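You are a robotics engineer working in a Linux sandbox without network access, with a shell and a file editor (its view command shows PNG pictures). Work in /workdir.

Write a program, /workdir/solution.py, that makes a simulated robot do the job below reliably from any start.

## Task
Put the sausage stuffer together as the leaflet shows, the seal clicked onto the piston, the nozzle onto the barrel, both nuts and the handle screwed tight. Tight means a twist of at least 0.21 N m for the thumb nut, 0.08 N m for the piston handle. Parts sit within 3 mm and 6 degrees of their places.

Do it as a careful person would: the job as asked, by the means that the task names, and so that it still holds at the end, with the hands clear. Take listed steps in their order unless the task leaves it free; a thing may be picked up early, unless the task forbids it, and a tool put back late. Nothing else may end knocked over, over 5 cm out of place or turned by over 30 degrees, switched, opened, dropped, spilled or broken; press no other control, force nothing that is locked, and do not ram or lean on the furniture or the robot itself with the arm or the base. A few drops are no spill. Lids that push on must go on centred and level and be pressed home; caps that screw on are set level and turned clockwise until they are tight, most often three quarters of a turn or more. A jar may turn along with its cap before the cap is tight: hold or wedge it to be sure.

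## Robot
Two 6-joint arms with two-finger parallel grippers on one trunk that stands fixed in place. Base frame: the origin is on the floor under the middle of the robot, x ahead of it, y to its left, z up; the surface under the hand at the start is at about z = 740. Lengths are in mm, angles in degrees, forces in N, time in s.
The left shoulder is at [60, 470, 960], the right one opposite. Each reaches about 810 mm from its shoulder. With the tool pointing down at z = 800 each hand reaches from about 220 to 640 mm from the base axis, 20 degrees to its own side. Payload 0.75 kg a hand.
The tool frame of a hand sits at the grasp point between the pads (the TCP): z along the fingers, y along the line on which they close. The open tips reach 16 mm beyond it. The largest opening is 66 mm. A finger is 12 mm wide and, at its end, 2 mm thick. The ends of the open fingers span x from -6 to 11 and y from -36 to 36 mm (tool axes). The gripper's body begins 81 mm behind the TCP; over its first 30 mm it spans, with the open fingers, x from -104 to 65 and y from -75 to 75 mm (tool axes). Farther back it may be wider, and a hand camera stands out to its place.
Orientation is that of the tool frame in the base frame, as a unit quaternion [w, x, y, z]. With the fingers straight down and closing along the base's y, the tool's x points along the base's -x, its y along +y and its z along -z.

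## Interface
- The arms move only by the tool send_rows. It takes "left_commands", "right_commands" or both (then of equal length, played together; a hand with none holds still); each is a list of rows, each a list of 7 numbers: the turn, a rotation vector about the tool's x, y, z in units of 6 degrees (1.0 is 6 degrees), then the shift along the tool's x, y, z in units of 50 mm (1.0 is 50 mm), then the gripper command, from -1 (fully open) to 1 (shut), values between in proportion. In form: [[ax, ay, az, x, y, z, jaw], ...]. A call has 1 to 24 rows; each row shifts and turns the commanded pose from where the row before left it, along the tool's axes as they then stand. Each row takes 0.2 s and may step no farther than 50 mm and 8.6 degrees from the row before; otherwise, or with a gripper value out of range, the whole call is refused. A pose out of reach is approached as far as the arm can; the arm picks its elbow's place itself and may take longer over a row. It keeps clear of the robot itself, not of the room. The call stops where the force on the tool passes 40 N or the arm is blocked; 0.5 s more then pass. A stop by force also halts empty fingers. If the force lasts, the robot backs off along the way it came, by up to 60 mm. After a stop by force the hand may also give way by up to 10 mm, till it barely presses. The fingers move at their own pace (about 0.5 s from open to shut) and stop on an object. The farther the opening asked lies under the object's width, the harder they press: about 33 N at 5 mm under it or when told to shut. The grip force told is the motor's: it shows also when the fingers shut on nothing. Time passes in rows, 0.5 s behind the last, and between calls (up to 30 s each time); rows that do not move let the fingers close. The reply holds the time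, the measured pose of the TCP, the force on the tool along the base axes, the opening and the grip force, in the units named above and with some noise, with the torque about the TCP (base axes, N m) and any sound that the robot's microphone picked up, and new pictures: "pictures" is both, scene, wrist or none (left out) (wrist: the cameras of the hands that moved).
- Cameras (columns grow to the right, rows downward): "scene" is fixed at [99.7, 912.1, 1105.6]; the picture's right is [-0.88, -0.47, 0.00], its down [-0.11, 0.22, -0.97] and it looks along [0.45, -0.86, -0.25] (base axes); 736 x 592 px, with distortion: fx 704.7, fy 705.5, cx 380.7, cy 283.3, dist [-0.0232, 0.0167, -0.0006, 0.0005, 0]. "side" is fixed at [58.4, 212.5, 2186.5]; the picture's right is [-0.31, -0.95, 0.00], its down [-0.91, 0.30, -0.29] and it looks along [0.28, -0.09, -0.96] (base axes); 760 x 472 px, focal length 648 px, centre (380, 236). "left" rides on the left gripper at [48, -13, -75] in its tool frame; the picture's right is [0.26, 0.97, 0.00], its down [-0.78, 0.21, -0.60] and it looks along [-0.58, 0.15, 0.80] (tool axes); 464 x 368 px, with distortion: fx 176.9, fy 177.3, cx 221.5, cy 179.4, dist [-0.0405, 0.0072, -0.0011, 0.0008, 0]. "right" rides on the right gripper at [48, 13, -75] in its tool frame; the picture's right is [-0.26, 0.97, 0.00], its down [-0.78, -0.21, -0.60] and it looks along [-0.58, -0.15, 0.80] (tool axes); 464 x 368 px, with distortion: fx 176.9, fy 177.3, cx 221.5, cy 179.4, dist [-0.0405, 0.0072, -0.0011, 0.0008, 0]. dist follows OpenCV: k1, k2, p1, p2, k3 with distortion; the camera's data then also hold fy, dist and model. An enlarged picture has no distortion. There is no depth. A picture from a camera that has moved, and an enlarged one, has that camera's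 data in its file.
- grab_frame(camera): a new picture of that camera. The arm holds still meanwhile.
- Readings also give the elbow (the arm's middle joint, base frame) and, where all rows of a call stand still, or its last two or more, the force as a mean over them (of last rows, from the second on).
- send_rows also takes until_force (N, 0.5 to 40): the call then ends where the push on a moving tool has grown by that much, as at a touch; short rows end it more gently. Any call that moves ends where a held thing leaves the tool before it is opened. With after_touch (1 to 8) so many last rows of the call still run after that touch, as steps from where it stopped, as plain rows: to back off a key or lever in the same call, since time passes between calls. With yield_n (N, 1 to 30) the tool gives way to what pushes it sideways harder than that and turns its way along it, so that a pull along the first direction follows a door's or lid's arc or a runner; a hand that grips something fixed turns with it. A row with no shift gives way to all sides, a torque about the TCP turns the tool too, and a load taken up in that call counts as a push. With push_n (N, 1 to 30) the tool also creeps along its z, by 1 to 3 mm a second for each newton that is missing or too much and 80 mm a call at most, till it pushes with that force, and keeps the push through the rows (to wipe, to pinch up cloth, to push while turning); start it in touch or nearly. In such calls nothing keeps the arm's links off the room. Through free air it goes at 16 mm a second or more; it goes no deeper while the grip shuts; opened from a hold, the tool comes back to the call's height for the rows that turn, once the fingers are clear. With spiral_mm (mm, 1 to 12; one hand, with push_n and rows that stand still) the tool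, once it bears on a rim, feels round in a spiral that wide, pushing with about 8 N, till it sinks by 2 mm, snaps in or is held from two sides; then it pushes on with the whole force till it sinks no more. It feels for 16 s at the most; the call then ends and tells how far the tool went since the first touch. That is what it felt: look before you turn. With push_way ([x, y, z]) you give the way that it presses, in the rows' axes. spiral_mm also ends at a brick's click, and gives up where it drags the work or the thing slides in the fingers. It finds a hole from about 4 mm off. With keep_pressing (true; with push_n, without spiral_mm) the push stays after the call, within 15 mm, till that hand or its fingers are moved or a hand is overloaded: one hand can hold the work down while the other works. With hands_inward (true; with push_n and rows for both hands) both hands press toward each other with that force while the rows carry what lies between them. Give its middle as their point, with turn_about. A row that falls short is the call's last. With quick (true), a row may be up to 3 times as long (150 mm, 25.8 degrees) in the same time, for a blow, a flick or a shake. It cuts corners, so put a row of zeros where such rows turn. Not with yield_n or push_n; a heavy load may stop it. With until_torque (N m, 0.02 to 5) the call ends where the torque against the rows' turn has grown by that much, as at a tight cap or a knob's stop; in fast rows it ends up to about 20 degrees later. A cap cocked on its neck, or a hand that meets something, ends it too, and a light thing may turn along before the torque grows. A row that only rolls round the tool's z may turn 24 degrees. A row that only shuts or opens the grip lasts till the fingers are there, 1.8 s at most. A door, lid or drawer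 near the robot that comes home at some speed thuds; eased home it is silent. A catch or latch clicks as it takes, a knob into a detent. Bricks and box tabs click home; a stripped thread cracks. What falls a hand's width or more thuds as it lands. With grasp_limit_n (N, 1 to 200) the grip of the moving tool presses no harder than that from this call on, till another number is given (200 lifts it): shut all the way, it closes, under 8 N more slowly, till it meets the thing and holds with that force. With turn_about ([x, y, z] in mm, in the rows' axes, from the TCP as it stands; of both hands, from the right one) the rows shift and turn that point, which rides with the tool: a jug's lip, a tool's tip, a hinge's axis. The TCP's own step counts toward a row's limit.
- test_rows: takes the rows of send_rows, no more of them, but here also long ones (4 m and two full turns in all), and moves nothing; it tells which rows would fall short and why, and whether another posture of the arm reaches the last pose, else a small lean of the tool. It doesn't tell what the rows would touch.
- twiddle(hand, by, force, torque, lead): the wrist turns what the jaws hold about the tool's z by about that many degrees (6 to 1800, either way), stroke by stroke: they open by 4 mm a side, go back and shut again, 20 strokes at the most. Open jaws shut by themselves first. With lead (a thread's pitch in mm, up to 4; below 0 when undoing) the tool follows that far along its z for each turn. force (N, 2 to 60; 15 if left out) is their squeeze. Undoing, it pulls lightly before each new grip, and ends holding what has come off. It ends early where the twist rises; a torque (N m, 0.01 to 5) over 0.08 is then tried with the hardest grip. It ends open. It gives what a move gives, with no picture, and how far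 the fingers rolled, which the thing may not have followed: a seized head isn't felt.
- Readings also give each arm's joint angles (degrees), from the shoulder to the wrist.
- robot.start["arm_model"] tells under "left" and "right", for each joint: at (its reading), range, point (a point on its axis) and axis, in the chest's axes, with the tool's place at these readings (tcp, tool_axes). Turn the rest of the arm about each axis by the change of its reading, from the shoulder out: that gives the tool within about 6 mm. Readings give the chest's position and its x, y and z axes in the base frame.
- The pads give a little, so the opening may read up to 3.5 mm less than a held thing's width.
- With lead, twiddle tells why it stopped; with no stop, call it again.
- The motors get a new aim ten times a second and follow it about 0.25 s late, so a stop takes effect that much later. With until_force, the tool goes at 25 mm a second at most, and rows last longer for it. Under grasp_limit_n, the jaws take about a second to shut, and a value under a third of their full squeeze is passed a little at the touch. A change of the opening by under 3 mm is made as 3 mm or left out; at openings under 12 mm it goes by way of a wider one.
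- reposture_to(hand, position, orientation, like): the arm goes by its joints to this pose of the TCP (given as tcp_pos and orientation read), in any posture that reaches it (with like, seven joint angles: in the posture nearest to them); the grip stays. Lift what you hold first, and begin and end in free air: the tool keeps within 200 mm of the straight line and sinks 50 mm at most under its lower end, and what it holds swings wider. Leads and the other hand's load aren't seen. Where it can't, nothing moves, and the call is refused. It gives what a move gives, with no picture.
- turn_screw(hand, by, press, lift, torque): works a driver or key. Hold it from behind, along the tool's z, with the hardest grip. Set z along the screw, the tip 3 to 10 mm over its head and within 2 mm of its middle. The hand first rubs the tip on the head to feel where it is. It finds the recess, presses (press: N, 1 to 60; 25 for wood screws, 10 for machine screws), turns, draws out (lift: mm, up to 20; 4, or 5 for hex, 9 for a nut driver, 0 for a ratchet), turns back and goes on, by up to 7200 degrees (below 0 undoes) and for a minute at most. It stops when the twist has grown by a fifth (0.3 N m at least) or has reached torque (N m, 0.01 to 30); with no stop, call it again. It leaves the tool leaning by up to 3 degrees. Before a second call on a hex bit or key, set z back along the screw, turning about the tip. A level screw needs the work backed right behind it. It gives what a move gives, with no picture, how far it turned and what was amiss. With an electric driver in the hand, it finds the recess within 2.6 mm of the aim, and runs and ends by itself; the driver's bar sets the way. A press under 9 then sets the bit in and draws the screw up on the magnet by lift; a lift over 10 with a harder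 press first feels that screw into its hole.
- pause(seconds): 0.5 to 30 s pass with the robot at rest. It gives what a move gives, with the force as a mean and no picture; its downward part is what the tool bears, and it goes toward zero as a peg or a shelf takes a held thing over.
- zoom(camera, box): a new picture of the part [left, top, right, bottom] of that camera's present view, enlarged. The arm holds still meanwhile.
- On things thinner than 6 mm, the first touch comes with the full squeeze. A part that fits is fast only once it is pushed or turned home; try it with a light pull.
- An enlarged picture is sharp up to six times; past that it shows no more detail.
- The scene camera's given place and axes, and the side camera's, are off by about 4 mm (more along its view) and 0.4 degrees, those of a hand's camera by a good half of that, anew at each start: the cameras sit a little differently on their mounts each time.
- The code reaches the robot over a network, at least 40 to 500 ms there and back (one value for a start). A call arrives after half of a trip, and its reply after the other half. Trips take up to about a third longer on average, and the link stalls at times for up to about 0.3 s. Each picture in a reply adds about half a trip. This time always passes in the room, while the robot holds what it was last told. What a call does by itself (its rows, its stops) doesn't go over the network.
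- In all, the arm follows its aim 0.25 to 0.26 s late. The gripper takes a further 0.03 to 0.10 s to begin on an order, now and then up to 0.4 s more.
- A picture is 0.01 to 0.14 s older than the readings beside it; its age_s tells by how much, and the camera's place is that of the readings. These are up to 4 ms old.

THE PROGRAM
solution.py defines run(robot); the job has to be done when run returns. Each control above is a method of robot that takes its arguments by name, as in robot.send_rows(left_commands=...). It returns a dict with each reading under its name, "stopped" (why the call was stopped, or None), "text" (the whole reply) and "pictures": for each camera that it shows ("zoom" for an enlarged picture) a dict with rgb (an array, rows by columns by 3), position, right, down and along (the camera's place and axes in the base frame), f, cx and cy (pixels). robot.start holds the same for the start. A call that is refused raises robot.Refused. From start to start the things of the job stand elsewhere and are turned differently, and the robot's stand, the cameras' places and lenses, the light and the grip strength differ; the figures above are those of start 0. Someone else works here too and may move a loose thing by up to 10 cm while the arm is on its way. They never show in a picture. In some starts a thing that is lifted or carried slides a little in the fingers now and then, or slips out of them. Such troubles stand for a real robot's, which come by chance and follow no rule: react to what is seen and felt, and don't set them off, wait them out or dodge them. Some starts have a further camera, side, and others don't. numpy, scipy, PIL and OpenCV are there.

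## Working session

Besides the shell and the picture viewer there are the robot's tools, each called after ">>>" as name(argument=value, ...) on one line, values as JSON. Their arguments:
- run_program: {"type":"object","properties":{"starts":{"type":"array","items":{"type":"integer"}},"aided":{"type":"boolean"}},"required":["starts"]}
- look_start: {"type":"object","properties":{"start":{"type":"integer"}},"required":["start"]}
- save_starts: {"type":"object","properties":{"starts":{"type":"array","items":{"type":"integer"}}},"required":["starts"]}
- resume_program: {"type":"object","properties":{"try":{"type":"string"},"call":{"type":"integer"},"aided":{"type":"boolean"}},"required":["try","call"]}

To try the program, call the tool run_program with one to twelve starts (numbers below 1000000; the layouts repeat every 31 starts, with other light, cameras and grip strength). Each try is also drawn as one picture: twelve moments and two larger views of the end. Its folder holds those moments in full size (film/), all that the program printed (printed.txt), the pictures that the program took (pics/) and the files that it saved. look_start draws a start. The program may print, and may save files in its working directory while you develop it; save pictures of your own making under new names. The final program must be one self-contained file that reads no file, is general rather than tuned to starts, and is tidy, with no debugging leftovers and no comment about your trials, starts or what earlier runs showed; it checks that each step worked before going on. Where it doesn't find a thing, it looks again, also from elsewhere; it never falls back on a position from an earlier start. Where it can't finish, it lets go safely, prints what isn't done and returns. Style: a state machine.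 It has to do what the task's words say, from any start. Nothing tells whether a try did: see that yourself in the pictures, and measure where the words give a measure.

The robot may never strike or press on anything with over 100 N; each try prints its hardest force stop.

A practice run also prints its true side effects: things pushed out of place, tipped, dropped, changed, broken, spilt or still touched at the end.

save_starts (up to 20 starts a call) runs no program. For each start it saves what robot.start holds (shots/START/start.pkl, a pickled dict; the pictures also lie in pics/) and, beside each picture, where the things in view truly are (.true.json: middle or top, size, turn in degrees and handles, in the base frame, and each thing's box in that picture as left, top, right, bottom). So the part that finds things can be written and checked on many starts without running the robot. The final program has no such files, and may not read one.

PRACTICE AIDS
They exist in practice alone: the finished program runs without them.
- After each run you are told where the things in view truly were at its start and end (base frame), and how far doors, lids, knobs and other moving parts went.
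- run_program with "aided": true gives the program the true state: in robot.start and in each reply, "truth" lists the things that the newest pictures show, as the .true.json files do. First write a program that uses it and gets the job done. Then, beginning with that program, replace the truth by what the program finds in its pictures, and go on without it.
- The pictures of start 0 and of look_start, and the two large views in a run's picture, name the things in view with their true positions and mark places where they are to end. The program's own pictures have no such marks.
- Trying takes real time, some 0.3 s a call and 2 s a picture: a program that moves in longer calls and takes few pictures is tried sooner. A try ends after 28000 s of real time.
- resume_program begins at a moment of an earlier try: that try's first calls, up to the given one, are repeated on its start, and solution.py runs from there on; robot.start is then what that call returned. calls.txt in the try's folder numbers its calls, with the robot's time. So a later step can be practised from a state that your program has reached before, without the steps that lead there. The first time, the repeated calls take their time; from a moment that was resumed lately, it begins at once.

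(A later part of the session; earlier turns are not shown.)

```bash
cd /workdir && cat src/rig.py src/hands.py
```

```text
from arm import *

# ----------------------------------------------------------------- looking

CLOSE_SLANTS = ((12, 35), (30, 15), (55, 0), (75, -15))
# How a part may have moved unseen, a little and at the most: on the table, and between the pads.
NUDGED, SHOVED = (3, 3, 0.2, 0.2, 0.2, 2), (8, 8, 0.3, 0.3, 0.3, 8)
CREPT, SLID = (0.8, 0.2, 0.8, 0.7, 2, 0.7), (5, 0.5, 5, 3, 12, 3)
# For parts that may have turned about their axis unseen: the score under which that is tried, and the turns.
SPINS = {"piston": (0.72, (15, 30, 45)), "nut": (0.55, (20, 40)), "handle": (0.55, range(15, 180, 15))}


def lens_pixels(lens, points):
    """Where points before a camera appear in its own picture; not a number outside its view."""
    xy = points[:, :2] / np.maximum(points[:, 2:], 1e-3)
    square = (xy ** 2).sum(1, keepdims=True)
    k1, k2 = lens.get("dist", (0, 0))[:2]
    uv = [lens["cx"], lens["cy"]] + lens["f"] * xy * (1 + k1 * square + k2 * square ** 2)
    inside = (points[:, 2] > 10) & (square[:, 0] < 3.5) & (uv >= 0).all(1) & (uv <= lens["size"]).all(1)
    return np.where(inside[:, None], uv, np.nan)


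def ball(middle, radius):
    return middle + radius * unit(np.indices((3, 3, 3)).reshape(3, -1).T - 0.999)


class Rig:
    """The robot with its two arms, its cameras and the world model."""

    def __init__(self, robot):
        self.robot, self.world, self.reply = robot, World(), robot.start
        self.arms = {hand: Arm(self, hand) for hand in SIDE}
        self.lenses, self.snaps = {}, 0
        for name, data in robot.start["pictures"].items():
            self.lenses[name] = {**data, "rgb": None, "size": np.array(data["rgb"].shape[1::-1])}
            if name not in SIDE:
                self.world.put(name + " camera", camera_frame(data), (4, 4, 8, 0.4, 0.4, 0.4))

    def call(self, control, **arguments):
        self.reply = getattr(self.robot, control)(**arguments)
        for arm in self.arms.values():
            arm.note(self.reply)
        self.snaps += any("heard" in line and "snap" in line for line in self.reply["text"].splitlines())
        return self.reply

    def park(self, hand):
        if not self.arms[hand].is_parked:
            self.go(hand, HOME[hand])

    def go(self, hand, goal, opening=None):
        """Travel to a pose, with the other arm out of the way if need be."""
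        try:
            self.arms[hand].travel(goal, opening)
        except NoWay:
            if not self.arms[OTHER[hand]].make_way():
                raise
            self.arms[hand].travel(goal, opening)

    def points(self, name):
        if name in SIDE:
            tips = FINGER_POINTS[FINGER_POINTS[:, 2] > -36] + [0, self.world.openings[name] / 2, 0]
            return apply(self.world.pose(name), np.r_[tips, tips * [1, -1, 1]])
        return apply(self.world.pose(name), PART_POINTS[kind_of(name)])

    def frame_box(self, camera, points, margin=8.0):
        """The part of a camera's view that shows the points, or None if it shows none."""
        lens = self.lenses[camera]
        uv = lens_pixels(lens, apply(inv(self.world.pose(camera + " camera")), points))
        if np.isnan(uv).all():
            return None
        low, high, size = np.nanmin(uv, 0) - margin, np.nanmax(uv, 0) + margin, lens["size"]
        half = size / 2 * np.clip(((high - low) / size).max(), 1 / 6, 1)
        middle = np.clip((low + high) / 2, half, size - half)
        return [int(round(x)) for x in (*(middle - half), *(middle + half))]

    def zoom(self, camera, box=None):
        box = box or [0, 0, *map(int, self.lenses[camera]["size"])]
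        picture = Picture(self.robot.zoom(camera=camera, box=box)["pictures"]["zoom"])
        if camera in SIDE:
            self.arms[camera].note_picture(picture)
        return picture

    def read(self, picture, camera, names, slack=None):
        """Fit things to a picture, and take in those that agree with it. The first may have moved by `slack`,
        and any that fits poorly may have been turned or nudged."""
        world, eye, seen = self.world, camera + " camera", {}

        def refit(worlds, least):
            better, other = max(((other.fit(picture, eye, name), other) for other in worlds),
                                key=lambda pair: pair[0].score * pair[0].convincing)
            if not better.convincing or better.score < least:
                return fit
            world.P, world.locals = other.P, other.locals
            return better

        for name in names:
            fit, (poor, spins) = world.fit(picture, eye, name), SPINS.get(kind_of(name), (-1, ()))
            if slack and name == names[0]:
                fit = refit([world.loosened(name, slack)], (fit.score + 0.08) * fit.convincing)
            if fit.count and fit.score < poor and (name == "piston" or world.footing(name) == "base"):
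                fit = refit([world.spun(name, angle) for angle in spins], max(fit.score + 0.15, 0.6))
            if fit.count and fit.score < 0.65 and world.footing(name):
                fit = refit([world.loosened(world.footing(name), NUDGED)], max(fit.score + 0.15, 0.68))
            if fit.convincing:
                world.accept(eye, name, fit)
                seen[name] = fit
        return seen

    def look(self, camera, names, points=None, slack=None):
        """Take an enlarged picture of things (or of given points on them) and correct the model by it."""
        points = np.concatenate([self.points(name) for name in names]) if points is None else points
        world = self.world.loosened(names[0], slack) if slack else self.world
        T, covariance, _ = world.expect(names[0], camera + " camera")
        middle = apply(inv(world.pose(names[0])), points.mean(0))
        A = carry(frame(middle))[:3]
        blur = math.sqrt(np.trace(A @ covariance @ A.T)) / max(np.linalg.norm(apply(T, middle)), 50)
        box = self.frame_box(camera, points, 6 + (1.2 if slack else 2) * blur * self.lenses[camera]["f"])
        return {} if box is None else self.read(self.zoom(camera, box), camera, names, slack)

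    def visible(self, camera, points):
        """Which of the points a camera has in view."""
        X = apply(inv(self.world.pose(camera + " camera")), points)
        shown = ~np.isnan(lens_pixels(self.lenses[camera], X)[:, 0])
        for mesh, T in self.world.screens(camera + " camera", None):
            shown[shown] = ~mesh.hides(inv(T)[:3, 3], apply(inv(T), X[shown]))
        return shown

    def foresee(self, camera, names, points, watch, unseen):
        """The variance of `watch` (rows over the state) that a look would leave, and a cost for what stays unseen."""
        world, lens, P, cost = self.world, self.lenses[camera], self.world.P, 3.0 * len(unseen)
        box = self.frame_box(camera, points)
        if box is not None:
            scale = lens["size"][0] / (box[2] - box[0])
            view = Lens(lens["f"] * scale, (np.array([lens["cx"], lens["cy"]]) - box[:2]) * scale, lens["size"])
            for name in names:
                T, J = world.relative(name, camera + " camera")
                outline = Outline(view, world.meshes(name), T, world.screens(camera + " camera", name), spacing=12)
                if len(outline) >= 10:
                    G = outline.project(T)[2]
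                    H, noise = G.T @ G, world.expect(name, camera + " camera")[2]
                    P = P - P @ J.T @ np.linalg.inv(np.eye(6) + H @ (J @ P @ J.T + noise)) @ H @ J @ P
                    cost -= 3.0 * (name in unseen) * min(len(outline) / 30, 1)
        return cost + np.einsum("ij,jk,ik->", watch, P, watch)

    def rate_views(self, hand, poses, judge, most):
        """Some clear ones among poses of a hand, each with what `judge` says while the model has the hand there."""
        arm, room = self.arms[hand], Room(self.world, hand)
        kept, options = self.world.joints[hand], []
        for T in RANDOM.permutation(poses):
            q = self.world.postures(hand, T)
            if (len(options) < most and np.isfinite(strain(q))
                    and room.clearance(q, arm.opening, arm.load, T=T, enough=20) > 20):
                self.world.joints[hand] = q
                options.append((judge(), hand, T))
        self.world.joints[hand] = kept
        return options

    def measure(self, name, other, pivot, needed, points=None, free=(), looks=5, slack=None):
        """Look from the most telling sides until two things have been seen and one is known against the other
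        within `needed` (at `pivot`). The hands `free` may move for it. Returns whether both were seen."""
        world, seen, tried = self.world, set(), []
        names = [n for n in (other, name) if n not in SIDE and n is not None]
        points = np.concatenate([self.points(n) for n in names]) if points is None else points
        cameras = [camera for camera in self.lenses if camera != "side"]
        for _ in range(looks):
            if seen == set(names) and (world.doubt(name, other, pivot) < needed).all():
                break
            watch = carry(pivot) @ world.relative(name, other)[1] / np.array(needed)[:, None]
            unseen = set(names) - seen
            options = [(self.foresee(camera, names, points, watch, unseen), camera, None) for camera in cameras]
            if not options or min(options)[0] > 1.5:
                for hand in free:
                    poses = [T for T in viewpoints(hand, points.mean(0), (160, 230, 320), CLOSE_SLANTS)
                             if all(gap(T, old)[0] > 50 for old in tried)]
                    options += self.rate_views(
                        hand, poses, lambda: 1.3 * self.foresee(hand, names, points, watch, unseen), 15)
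            if not options:
                break
            _, camera, T = min(options, key=lambda option: option[0])
            if T is not None:
                tried.append(T)
                try:
                    self.arms[camera].travel(T)
                except NoWay:
                    continue
            cameras = [c for c in cameras if c != camera]
            seen |= set(self.look(camera, names, points, None if names[0] in seen else slack))
        return seen == set(names)
from find import *

# ---------------------------------------------------- taking and letting go

HARDEST = 200
# The pull on a post that moves the base, across and along the line of the posts, and the lift that eases it (N).
DRAG_FORCES, DRAG_LIFT = np.array([9.0, 15.0, 1.0]), 6.0


class Hands(Finder):
    """Taking, carrying and putting down."""

    def holder(self, name):
        return next((hand for hand, arm in self.arms.items() if arm.holding == name), None)

    def free_hands(self):
        return [hand for hand, arm in self.arms.items() if arm.is_free]

    def go_near(self, hand, goals, opening=None):
        """Travel to the first of some poses that is in reach and clear, or else to the last."""
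        arm, room = self.arms[hand], Room(self.world, hand, other_arm=False)
        for T in goals[:-1]:
            q = self.world.postures(hand, T)
            if strain(q) < 12 and room.clearance(q, opening or arm.opening, arm.load, T=T) > 6:
                return self.go(hand, T, opening)
        return self.go(hand, goals[-1], opening)

    def withdraw(self, hand, distance=50.0, up=False):
        """Move straight out of a tight place by the clearest way: along the fingers if need be, or upwards."""
        arm, room, options = self.arms[hand], Room(self.world, hand), []
        back, inward = -arm.pose[:3, 2], heading(bearing(shoulder(hand) - arm.pose[:3, 3]))
        ways = [UP, UP + back, back] if up else [back, UP + back, UP]
        for k, way in enumerate([*ways, UP + 0.4 * inward, UP + inward]):
            try:
                path = arm.line(frame(distance * unit(way)) @ arm.pose, 10)
            except NoWay:
                continue
            options.append((k - sum(min(room.clearance(q, arm.opening, arm.load), 3) for q in path), k, path))
        if not options or not arm.follow(arm.claim(min(options)[2])):
            raise Trouble(f"the {hand} hand can't draw back")

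    def reach_for(self, name, move):
        """Close the fingers on a part, with looks at it on the way."""
        world, hand, grasp, arm = self.world, move.hand, move.grasp, self.arms[move.hand]

        def tool(back):
            return world.pose(name) @ grasp.pose @ shift(z=-back)

        def watch(slack):
            if not self.look(hand, [name], slack=slack):
                raise Trouble(f"the {name} is not where it was")

        if OTHER[hand] in self.free_hands():
            self.park(OTHER[hand])
        self.go_near(hand, [tool(110), tool(80), tool(BACK_OFF)], grasp.opening)
        watch(SHOVED)
        if not Planner(world).take(name, [grasp], [hand]):
            raise NoWay(f"the {name} can't be taken as planned")
        self.go(hand, tool(BACK_OFF))
        watch(SHOVED)
        arm.glide(tool(28))
        arm.settle(tool(28), 1.5)
        watch(None)
        arm.glide(tool(0), 7)
        arm.settle(tool(0), 0.8)
        arm.grip(HARDEST)
        if abs(arm.opening - grasp.width + 1) > 4 or arm.opening < grasp.width / 2:
            arm.jaws(grasp.opening)
            raise Trouble(f"the fingers did not close on the {name}")

    def take(self, name, move, lift=40):
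        """Pick a part up."""
        world, hand, arm = self.world, move.hand, self.arms[move.hand]
        self.reach_for(name, move)
        held = world.relative(name, hand)[0]
        world.put(name, shift(y=-(held @ move.grasp.pose)[1, 3]) @ held, EXACT, hand)
        world.loosen(name, (1.2, 0.8, 1.2, 3, 3, 3), world.pivot(name))
        arm.holding, arm.held_width = name, arm.opening
        if lift:
            self.withdraw(hand, lift, up=True)
        self.check_load(hand)

    def check_load(self, hand):
        """See how the held part sits in the fingers now."""
        world, name = self.world, self.arms[hand].holding
        world.loosen(name, CREPT, world.pivot(name))
        if not self.look(hand, [name], slack=SLID):
            world.loosen(name, SLID, world.pivot(name))
            if not self.measure(name, hand, np.eye(4), (1.5, 1.5, 1.5, 9, 9, 9), free=self.free_hands(), slack=SLID):
                raise Trouble(f"the {name} can't be seen in the hand")

    def let_go(self, hand, parent, widest=22.0):
        """Open the fingers as far as there is room for; the part now rests on `parent`."""
        arm = self.arms[hand]
        name, arm.holding = arm.holding, None
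        self.world.attach(name, parent)
        room = Room(self.world, hand, table_weight=0)
        widths = [min(arm.opening + more, WIDEST) for more in (8, 12, 17, 22) if more <= widest]
        arm.jaws(max(widths, key=lambda width: room.clearance(arm.q, width) + 0.05 * width))

    def put_down(self, hand, spot):
        """Set the held part down at a pose on the table or a tray."""
        world, arm, name = self.world, self.arms[hand], self.arms[hand].holding

        def tool(rise):
            return shift(z=rise) @ spot @ inv(world.relative(name, hand)[0])

        self.go(hand, tool(30))
        self.check_load(hand)
        arm.glide(tool(6))
        arm.settle(tool(5), 1.5)
        arm.push(tool(-2), -2 * UP)
        arm.push(arm.pose)
        self.let_go(hand, None)
        self.withdraw(hand)
        world.put(name, spot, EXACT)
        world.loosen(name, (3, 3, 0.3, 0.5, 0.5, 5), world.pivot(name))
        if not self.look(hand, [name], slack=SHOVED):
            raise Trouble(f"the {name} did not stay where it was put")

    def put_away(self, hand):
        """Set the held part down at any free place, if it can be, at one that it can be fitted from."""
        name, planner = self.arms[hand].holding, Planner(self.world)
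        spots = planner.spots(name, any_way_up=True)
        extra = np.minimum(planner.prospects(name, spots)[0], 10) + 5 * np.array([rank(T) for T in spots])
        extra += np.linalg.norm(spots[:, :3, 3] - self.arms[hand].pose[:3, 3], axis=1) / 200
        way = planner.onward(hand, np.stack([shift(z=30) @ spots, spots], 1), extra=extra)
        if way is None:
            raise NoWay(f"there is no place to put the {name} down")
        self.put_down(hand, way[-1])

    def relay(self, name, move):
        self.take(name, move)
        self.put_down(move.hand, move.way[-1])

    def drag(self, drag):
        """Draw the base along by one of its posts."""
        world, hand, arm = self.world, drag.move.hand, self.arms[drag.move.hand]
        planned, post = world.pose("base"), shift(y=drag.post)
        self.reach_for("base", drag.move)
        start, held = world.pose("base"), inv(world.pose("base")) @ arm.pose
        way = start @ inv(planned) @ drag.move.way
        course, path, pulls = (way[-1] @ post - start @ post)[:3, 3], [], []
        for a, b in zip([start, *way], way):
            path += [arm.solve(blend(a, b, s) @ held, path[-1] if path else None) for s in (0.5, 1)]
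            pulls += [b[:3, :3] @ (DRAG_FORCES * unit(DRAG_FORCES * (course @ b[:3, :3]))) + DRAG_LIFT * UP] * 2
        arm.follow(path[:1] * 3 + path, [share * pulls[0] for share in (0.3, 0.6, 0.9)] + pulls)
        arm.push(arm.pose)
        reached = arm.pose @ inv(held)
        middle = apply(reached, post[:3, 3])
        world.put("base", shift(middle[0], middle[1], TABLE) @ rz(yaw_of(reached)) @ inv(post), EXACT)
        world.loosen("base", (3, 3, 0.2, 0.2, 0.2, 3 + len(way)), post)
        arm.jaws(drag.move.grasp.opening)
        self.look("scene", ["base"])
        self.withdraw(hand, 65)
        if not self.measure("base", hand, np.eye(4), (1.5, 1.5, 1.5, 1, 1, 0.7), free=[hand]):
            raise Trouble("the base is not where it was drawn to")
```

```bash
cd /workdir && cat src/fitting.py src/harness.py
```

```text
from hands import *

# ------------------------------------------------------ fitting and screwing

Screw = namedtuple("Screw", "landmark caught grip period rise opening squeeze press snug tight")
# The part that it is seen against, the height at which its thread has caught, the TCP's height over the thread's
# mouth, the turn between two grips, how far the fingers rise to turn back, their opening, their squeeze and push (N),
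# the growth in twist that ends a stroke, and the twist to read when tight, the wrist's friction included (N m).
SCREWS = {"nut": Screw("base", 6, 22, 60, 0, 44, 15, 0, 0.15, 0.45),
          "handle": Screw("bridge", 3.5, 24, 180, 26, 46, HARDEST, 10, 0.1, 0.24)}
PITCH, WRIST_RANGE = 1.25, 158.0


def nearest_seat(world, name):
    T = world.relative(name, JOINTS[kind_of(name)].target)[0]
    return min(JOINTS[kind_of(name)].seats, key=lambda seat: np.linalg.norm(untwist(inv(seat) @ T)))


def misfit(world, name):
    """How far a part is out of its nearest seat and beside it (mm), and how much askew (degrees)."""
    joint, seat = JOINTS[kind_of(name)], nearest_seat(world, name)
    T = world.relative(name, joint.target)[0]
    off, askew = (T - seat)[:3, 3], untwist(inv(seat) @ T)[3:][np.array(joint.precision[3:]) < 90]
    return off @ joint.out, np.linalg.norm(cross(off, joint.out)), np.linalg.norm(askew)


def is_within(world, name, distance):
    """Whether a part is in line with its seat, and no farther out of it than that."""
    out, beside, askew = misfit(world, name)
    return -6 < out < distance and beside < 6 and askew < 7


class Insertion:
    """A held part on its way into a seat. Heights are distances out of the seat."""

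    def __init__(self, hands, hand, seat):
        self.hands, self.world, self.hand, self.arm, self.seat = hands, hands.world, hand, hands.arms[hand], seat
        self.name = self.arm.holding
        self.joint = JOINTS[kind_of(self.name)]

    def place(self, height):
        return self.world.pose(self.joint.target) @ frame(height * self.joint.out) @ self.seat

    def tool(self, height, spin=0.0):
        return self.place(height) @ rz(spin) @ inv(self.world.relative(self.name, self.hand)[0])

    @property
    def height(self):
        return (self.world.relative(self.name, self.joint.target)[0] - self.seat)[:3, 3] @ self.joint.out

    @property
    def inward(self):
        return -self.world.pose(self.joint.target)[:3, :3] @ self.joint.out

    def arrive(self):
        """Carry the part to just outside its seat, and make sure on the way that the target is still there."""
        hands, hover = self.hands, self.joint.entry + HOVER
        hands.go_near(self.hand, [shift(z=rise) @ self.tool(hover) for rise in (110, 70, 35, 0)])
        hands.check_load(self.hand)
        if not hands.measure(self.joint.target, self.hand, np.eye(4), (4, 4, 4, 9, 9, 99), free=hands.free_hands()):
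            raise Trouble(f"the {self.joint.target} is not where it was")
        hands.go(self.hand, self.tool(hover))
        hands.check_load(self.hand)

    def measure(self, height, precision):
        self.world.loosen(self.name, 0.4 * np.array(CREPT), self.world.pivot(self.name))
        near = ball(self.place(height)[:3, 3], self.joint.span)
        if not self.hands.measure(self.name, self.joint.target, np.eye(4), precision, near, self.hands.free_hands()):
            raise Trouble(f"the {self.name} and the {self.joint.target} can't be seen together")

    def line_up(self, gate, precision=None):
        """Bring the part, by sight, exactly before the place where it meets its target."""
        for gap_left in (10, 5):
            self.arm.glide(self.tool(gate + gap_left))
            self.measure(gate, precision or self.joint.precision)
        self.arm.settle(self.tool(gate + 3), 0.6, self.world.relative(self.name, self.hand)[0][:3, 3], self.inward)

    def push(self, height, force=0.0, down=0.0):
        return self.arm.push(self.tool(height), force * self.inward - down * UP, step=5)

    def enter(self, gate, precision=None):
        """Line the part up and slip it past the place where it may hang."""
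        for attempt in range(4):
            self.line_up(gate, precision)
            self.push(gate - 6, 2)
            if self.height > gate - 3:
                self.push(gate - 6, 6)
            if self.height > gate - 3 and attempt:
                way = self.arm.pose[:3, :3].T @ self.inward
                self.arm.play([self.arm.aim], push_n=6, spiral_mm=3, push_way=[float(x) for x in way])
            if self.height <= gate - 3:
                self.hands.check_load(self.hand)
                if self.height <= gate - 2:
                    return
            self.arm.push(self.tool(gate + 6))
            self.hands.check_load(self.hand)
        raise Trouble(f"the {self.name} won't go onto the {self.joint.target}")

    def sink(self, force):
        """Lower the part onto its seat, and see that it is there."""
        for harder in (1, 2.5):
            self.push(-1, harder * force)
            self.hands.check_load(self.hand)
            if self.height < 2.5:
                self.arm.push(self.arm.pose)
                return
        self.arm.push(self.tool(self.joint.entry + 6))
        raise Trouble(f"the {self.name} stops short of its seat")

    def start_thread(self):
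        """Set a threaded part on its stud and give it the first turn, about the stud's axis."""
        caught = SCREWS[kind_of(self.name)].caught
        self.line_up(self.joint.entry)
        self.push(caught, 3)
        angle, path = 0, [self.arm.q]
        while angle < 280 and -SIDE[self.hand] * path[-1][5] < WRIST_RANGE - 14:
            angle += 7
            try:
                path.append(self.arm.solve(self.tool(caught, -angle), path[-1]))
            except NoWay:
                break
        self.arm.follow(self.arm.claim(path), [3 * self.inward] * len(path))
        self.arm.push(self.arm.pose)


class Screwing:
    """Turns a nut or the handle that sits on its stud down until it is tight."""

    def __init__(self, hands, hand, name):
        self.hands, self.world, self.hand, self.arm, self.name = hands, hands.world, hand, hands.arms[hand], name
        self.joint, self.screw = JOINTS[kind_of(name)], SCREWS[kind_of(name)]
        self.seat = nearest_seat(self.world, name)[:3, 3]

    @property
    def height(self):
        return self.world.locals[self.name][2, 3] - self.seat[2]

    @property
    def wound(self):
        """The wrist's angle, growing clockwise."""
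        return -SIDE[self.hand] * self.arm.q[5]

    def upright(self, rise=0.0):
        """The tool as it is turned now, but squarely over the part."""
        T = self.world.pose(self.name)
        return frame(T[:3, 3] + (self.screw.grip + rise) * UP, swing(self.arm.pose[:3, 2], -UP) @ self.arm.pose[:3, :3])

    def advance(self, angle):
        """Take in that the part has been turned on by an angle."""
        height = max(self.height - angle * PITCH / 360, -0.5)
        T = frame(self.seat + height * UP) @ rz(yaw_of(self.world.locals[self.name]) - angle)
        self.world.put(self.name, T, (0.6, 0.6, 0.8, 1.2, 1.2, 6), self.joint.target)

    def look(self):
        near = ball(self.world.pose(self.name)[:3, 3], 1.3 * self.joint.span)
        if not self.hands.measure(self.name, self.screw.landmark, np.eye(4), (0.8, 0.8, 0.7, 9, 9, 3), near,
                                  self.hands.free_hands()):
            raise Trouble(f"the {self.name} is not on its stud")

    def regrip(self, start, force):
        """Turn the open hand back to about the wrist's angle `start` and grip the part squarely."""
        arm, screw = self.arm, self.screw
        if screw.rise:
            arm.glide(self.upright(screw.rise))
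        square = yaw_of(self.upright()) - yaw_of(self.world.pose(self.name) @ GRASPS[kind_of(self.name)][0].pose)
        arm.roll(start - self.wound + (square - start + self.wound) % screw.period)
        self.look()
        square = yaw_of(self.upright()) - yaw_of(self.world.pose(self.name) @ GRASPS[kind_of(self.name)][0].pose)
        goal = self.upright() @ rz((square + screw.period / 2) % screw.period - screw.period / 2)
        arm.glide(goal)
        arm.settle(goal, 1.0, loose=UP)
        arm.grip(force)
        if abs(arm.opening - GRASPS[kind_of(self.name)][0].width) > 5:
            arm.jaws(screw.opening)
            raise Trouble(f"the fingers did not close on the {self.name}")

    def stroke(self, turning, press):
        """Press, turn by the given function, and let go. Returns what the function does."""
        arm, before = self.arm, self.wound
        if press:
            arm.push(arm.pose, -press * UP)
        result = turning()
        angle = self.wound - before
        arm.push(arm.pose)
        arm.jaws(self.screw.opening)
        self.advance(angle)
        return result

    def run_down(self):
        """Turn the part lightly until it bears on its seat."""
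        jams, low = 0, 0
        for _ in range(int(3600 / max(self.screw.period, 250 - 70 * bool(self.screw.rise))) + 4):
            self.regrip(-WRIST_RANGE, self.screw.squeeze)
            press = max(self.screw.press * (self.height < 2), 3 * (self.height > self.screw.caught))
            low += self.height < 0.3
            free = self.stroke(lambda: self.arm.roll(WRIST_RANGE - self.wound, until_torque=self.screw.snug), press)
            jams += not free
            if (not free and self.height < 1.5) or low > 3:
                return
            if jams > 4:
                break
        raise Trouble(f"the {self.name} does not run down its thread")

    def wrench(self):
        """Turn in small steps until the twist that is read says tight."""
        twists = [0.0]
        while len(twists) < 25 and min(twists[-2:]) < self.screw.tight:
            self.arm.roll(2.5 if twists[-1] > 0.6 * self.screw.tight else 6)
            twists.append(self.arm.torque[2])
        return min(twists[-2:]) >= self.screw.tight

    def tighten(self):
        for _ in range(3):
            self.regrip(-120, HARDEST)
            if self.stroke(self.wrench, 2 * self.screw.press):
                self.hands.withdraw(self.hand)
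                self.look()
                return
        raise Trouble(f"the {self.name} does not get tight")
from dev import *
import rig as R, os, builtins, sys
from job import *
import job as J, traceback
os.makedirs('ov',exist_ok=True)
LOG=open('log.txt','a')
def say(*a): print(*a,file=LOG,flush=True)
STATE={'n':0,'calls':0,'wrench':[]}
def fmt(T): return '(%.1f %.1f %.1f | yaw %.1f tilt %.1f)'%(*T[:3,3],yaw_of(T),tilt_of(T))
def _read(self,picture,camera,names,slack=None,_o=R.Rig.read):
    W=self.world; fits=[]; of=World.fit
    def fit(w,p,c,n):
        T0=w.relative(n,c)[0]; f=of(w,p,c,n); fits.append((n,f,untwist(inv(T0)@f.pose),w.screens(c,n))); return f
    World.fit=fit
    try: seen=_o(self,picture,camera,names,slack)
    finally: World.fit=of
    tries=Counter(x[0] for x in fits)
    fits=[max([x for x in fits if x[0]==n],key=lambda x:(seen.get(n) is x[1],x[1].score)) for n in tries]
    STATE['n']+=1
    say('  pic %d %s f=%.0f:'%(STATE['n'],camera,picture.f),'; '.join('%s%s %.2f n%d s%.1f w%.0f %s'%(n+'*'*(tries[n]>2),'' if n in seen else ' REJECT',f.score,f.count,f.surprise,f.spread,' '.join('%.1f'%x for x in d)) for n,f,d,_ in fits))
    from see import Outline
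    im=(255*(picture.rgb[:,:,::-1]/255.)**.75).astype(np.uint8).copy()
    for n,f,_,scr in fits:
        o=Outline(picture,W.meshes(n),f.pose,scr,spacing=6)
        if len(o):
            for p in o.project(f.pose)[0]: cv2.circle(im,tuple(int(x) for x in p*16),12,(0,255,0) if n in seen else (255,0,255),-1,cv2.LINE_AA,4)
    cv2.imwrite('ov/%03d.jpg'%STATE['n'],im)
    return seen
R.Rig.read=_read
def _call(self,control,_o=R.Rig.call,**k):
    r=_o(self,control,**k); STATE['calls']+=1
    for t in r.get('truth',[]): STATE.setdefault('truth',{})[t['name']]=t
    extra=[l for l in r['text'].split('\n') if not l.startswith(('clock','left_','right_','left joints','right joints','chest','stops so far','picture','truth')) and l.strip()]
    if control!='zoom' and (r['stopped'] or extra): say('  call',STATE['calls'],control,r['stopped'],' / '.join(extra)[:400])
    return r
R.Rig.call=_call
def _zoom(self,camera,box=None,_o=R.Rig.zoom):
    STATE['calls']+=1; return _o(self,camera,box)
R.Rig.zoom=_zoom
def seed(job,start):
    W=job.world; tr=truth(start)
    for n,ts in tr.items():
        if n not in NAME: continue
        k=NAME[n]; ts=sorted([t for t in ts if t['centre'][0]<560 or k!='tray'],key=lambda t:-t['centre'][1])
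        for i,t in enumerate(ts):
            name=k if k not in('nut','tray') else (('left ','right ') if k=='tray' else ('first ','second '))[i if len(ts)>1 else int(t['centre'][1]<0)]+k
            T=true_pose(t)
            if k=='tray': T[2,3]=740
            W.put(name,T,(3,3,.3,.3,.3,3))
def save(job,tag):
    robot=job.robot; job.robot=None
    pickle.dump((job,STATE),open('state_%s.pkl'%tag,'wb')); job.robot=robot
    say('SAVED',tag,'at call',STATE['calls'])
def load(robot,path):
    job,st=pickle.load(open(path,'rb')); job.robot=robot; STATE.update(st); return job
def status(job,hand,tag=''):
    a=job.arms[hand]; say(tag,'tool',fmt(a.pose),'open %.1f'%a.opening,'F',np.round(a.force,1),'M',a.torque,'call',STATE['calls'])
def rel(job,name,other,tag=''):
    h=[h for h in SIDE if job.world.rides_on(name,h)]
    say(tag,name,'in',other,fmt(job.world.relative(name,other)[0]),'sd',np.round(job.world.doubt(name,other),1),'F',np.round(job.arms[h[0]].force,1) if h else '','call',STATE['calls'])
def inhand(job,hand,name,grasp): say('in hand',untwist(job.world.relative(name,hand)[0]@grasp.pose),job.world.doubt(name,hand),'open',job.arms[hand].opening)


import find as F
def draw_fit(picture,W,camera,name,f,ok):
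    STATE['n']+=1
    im=(255*(picture.rgb[:,:,::-1]/255.)**.75).astype(np.uint8).copy()
    o=Outline(picture,W.meshes(name),f.pose,W.screens(camera+' camera',name),spacing=6)
    if len(o):
        for p in o.project(f.pose)[0]: cv2.circle(im,tuple(int(x) for x in p*16),12,(0,255,0) if ok else (255,0,255),-1,cv2.LINE_AA,4)
    cv2.imwrite('ov/%03d.jpg'%STATE['n'],im)
def _try(self,picture,camera,name,rest,T,step,slack,_o=F.Finder.try_pose):
    f=_o(self,picture,camera,name,rest,T,step,slack)
    draw_fit(picture,self.world,camera,name,f,f.score>SURE)
    say('  pic %d try %s %s tilt%.0f %s f=%.0f score %.2f n%d s%.1f'%(STATE['n'],camera,name,tilt_of(rest.pose),'level' if slack[2]<1 else 'lean',picture.f,f.score,f.count,f.surprise),fmt(self.world.pose(camera+' camera')@f.pose))
    return f
F.Finder.try_pose=_try
def _sweep(world,picture,camera,name,area,rests,_o=F.sweep):
    t=time.time(); found,step=_o(world,picture,camera,name,area,rests)
    out=[]
    for s,r,T in found:
        if len(out)<3 and all(gap(T,U)[0]>40 for _,U in out): out.append((s,T))
    STATE['n']+=1; im=(255*(picture.rgb[:,:,::-1]/255.)**.75).astype(np.uint8).copy()
    im[abs(picture.field(0)[0])==0]//=2
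    for (s,T),c in zip(out,((0,255,0),(0,255,255),(0,0,255))):
        T=inv(world.pose(camera+' camera'))@T; o=Outline(picture,world.meshes(name),T,spacing=4)
        if len(o):
            for p in o.project(T)[0]: cv2.circle(im,tuple(int(x) for x in p*16),10,c,-1,cv2.LINE_AA,4)
    cv2.imwrite('ov/%03d.jpg'%STATE['n'],im)
    say('  pic %d sweep %s %s f=%.0f step %.1f %.1fs:'%(STATE['n'],camera,name,picture.f,step,time.time()-t),'; '.join('%.2f (%.0f %.0f)'%(s,*T[:2,3]) for s,T in out))
    return found,step
F.sweep=_sweep
def compare(job,s):
    L=pickle.load(open('/workdir/layouts.pkl','rb'))[s%31] if isinstance(s,int) else s
    W=job.world; out=[]
    for name in ['base',*TRAYS,*LOOSE_PARTS]:
        if name not in W.parts: out.append(name+' MISSING'); continue
        k=kind_of(name); T=W.pose(name); ts=[true_pose(t) for n,v in L.items() if NAME.get(n)==k for t in v]
        U=min(ts,key=lambda U:gap(U,T)[0]); per=RESTS[k][0].period; dy=(yaw_of(T)-yaw_of(U)+per/2)%per-per/2
        out.append('%s%s %s y%.0f t%.0f'%('BAD ' if np.linalg.norm(T[:2,3]-U[:2,3])>14 else '',name,np.round(T[:3,3]-U[:3,3]).astype(int),dy,tilt_of(T)))
    say('COMPARE',' | '.join(out))
def which_layout(job):
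    L=pickle.load(open('/workdir/layouts.pkl','rb')); p=job.robot.start['pictures']['scene']['position']
    return min(range(31),key=lambda k:gap(true_pose(L[k]['stuffer base'][0]),job.world.pose('base'))[0]+gap(true_pose(L[k]['stuffer base'][0]),job.world.pose('base'))[1])


def _facing(picture,group,T,screens,_o=F.facing):
    a=_o(picture,group,T,screens); say('  facing',a); return a
F.facing=_facing
def wrap_method(cls,name,before=None,after=None):
    o=getattr(cls,name)
    def w(self,*a,**k):
        if before: before(self,*a,**k)
        r=o(self,*a,**k)
        if after: after(self,r,*a,**k)
        return r
    w.__name__=name; setattr(cls,name,w)
def ins(s,tag): say(' ',tag,s.name,'h %.1f'%s.height,fmt(inv(s.seat)@s.world.relative(s.name,s.joint.target)[0]),'F',np.round(s.arm.force,1),'open %.1f'%s.arm.opening,'call',STATE['calls'])
wrap_method(Insertion,'push',after=lambda s,r,*a,**k: ins(s,'push%s'%(a,)))
wrap_method(Insertion,'line_up',after=lambda s,r,*a,**k: ins(s,'lined up sd%s'%np.round(s.world.doubt(s.name,s.joint.target),1)))
wrap_method(Insertion,'start_thread',after=lambda s,r,*a,**k: ins(s,'started'))
wrap_method(Hands,'reach_for',before=lambda s,n,m: say(' REACH',n,m.hand,'cost %.1f'%m.cost,'lean %.0f'%(180-tilt_of(s.world.pose(n)@m.grasp.pose)),fmt(s.world.pose(n)),'to',fmt(m.way[-1]) if len(m.way) else '','call',STATE['calls']),after=lambda s,r,n,m: status(s,m.hand,'  gripped'))
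wrap_method(Hands,'put_down',before=lambda s,h,T: say(' PUT',h,fmt(T)))
wrap_method(Hands,'drag',after=lambda s,r,d: say(' DRAGGED',fmt(s.world.pose('base')),'planned',fmt(d.move.way[-1])))
wrap_method(Job,'is_seated',after=lambda s,r,n: say(' SEATED',n,r,np.round(misfit(s.world,n),1),fmt(s.world.locals[n])))
wrap_method(Job,'see_seal',after=lambda s,r: say(' SEAL',fmt(s.world.locals['seal'])))
wrap_method(Screwing,'regrip',after=lambda s,r,*a: say('  regrip h %.1f wound %.0f open %.1f'%(s.height,s.wound,s.arm.opening),fmt(s.world.locals[s.name]),'off',np.round(s.arm.pose[:3,3]-s.world.pose(s.name)[:3,3],1),'call',STATE['calls']))
wrap_method(Arm,'roll',after=lambda s,r,a,*x,**k: a>0 and say('   roll %.0f'%a,r,'q5 %.0f'%s.q[5],'M %.2f'%s.torque[2],'F',np.round(s.force,1),'open %.1f'%s.opening))
wrap_method(Job,'shun',before=lambda s,t: say(' SHUN',t,[(h,fmt(T)) for h,T in t.dead_ends],' > '.join(f.name for f in traceback.extract_tb(t.__traceback__) if f.name!='w'),'call',STATE['calls']))
def _trouble(s,state,t):
    say('TROUBLE',state,repr(t),'call',STATE['calls'])
    if not isinstance(t,Trouble): say(traceback.format_exc())
    else: say('   at',' > '.join(f.name for f in traceback.extract_tb(t.__traceback__) if f.name!='w'))
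wrap_method(Job,'after_trouble',before=_trouble)
def _played(s,r,aims,**k):
    if 'mean force' in s.rig.reply['text'] and not s.rig.reply['stopped']: STATE['wrench'].append((s.hand,s.q,s.lag-s.sag,s.force,s.torque))
    if 'out of reach' in s.rig.reply['text']: say('   SHORT q',np.round(s.q),'aims',[np.round(inverses(s.hand,a)) for a in aims[::max(1,len(aims)//8)]])
wrap_method(Arm,'play',after=_played)
T0=time.time()
def drive(job,state='SURVEY',stop=(),most=99):
    """Run with a saved state before each step; stop before the given states."""
    plain=job.states
    def hook(k):
        def go():
            job.states=plain; save(job,'%d'%STATE['calls']); job.states=hooked
            say('STATE',k,'clock %.0f real %.0f'%(job.reply['clock'],time.time()-T0))
            if k in stop or sum(job.troubles.values())>most: return 'END'
            return plain[k]()
        return go
    hooked={k:hook(k) for k in plain}; job.states=hooked
    job.run(state); say('END done',sorted(job.done),'clock %.0f real %.0f'%(job.reply['clock'],time.time()-T0))

DROPS={}
def plan_drops(robot,count,names=None):
    rng=np.random.default_rng(int(abs(sum(robot.start['left_tcp_pos'])*10+sum(robot.start['pictures']['scene']['position'])*1000)))
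    for n in rng.permutation(names or list(LOOSE_PARTS))[:count]: DROPS[str(n)]=rng.uniform(.15,.8)
    say('DROPS',DROPS)
def _follow(self,path,forces=None,rest=1,_o=Arm.follow,**k):
    n=self.holding
    if n in DROPS and sys._getframe(1).f_code.co_name=='travel':
        P=np.array([forward(self.hand,q)[:3,3] for q in path]); d=np.linalg.norm(P[:,:2]-P[0,:2],axis=1)
        if d[-1]>80:
            i=int(np.argmax(d>DROPS.pop(n)*d[-1]))
            _o(self,path[:i+1],None,0); say('DROPPING',n,fmt(self.world.pose(n)),'call',STATE['calls'])
            self.holding=None; self.jaws(self.opening+25); self.jaws(0); self.world.forget(n)
            raise Dropped('the %s was let fall'%n)
    return _o(self,path,forces,rest,**k)
Arm.follow=_follow
wrap_method(Arm,'make_way',after=lambda s,r: r and say('  MADE WAY',s.hand,' > '.join(f.name for f in traceback.extract_stack()[-7:-2] if f.name!='w')))
wrap_method(Job,'recover',after=lambda s,r: say(' RECOVERED',r,'; '.join(n+fmt(s.world.pose(n)) for n in s.todo if n in s.world.parts and (tilt_of(s.world.pose(n))>3 or n==s.todo[0]))))
```

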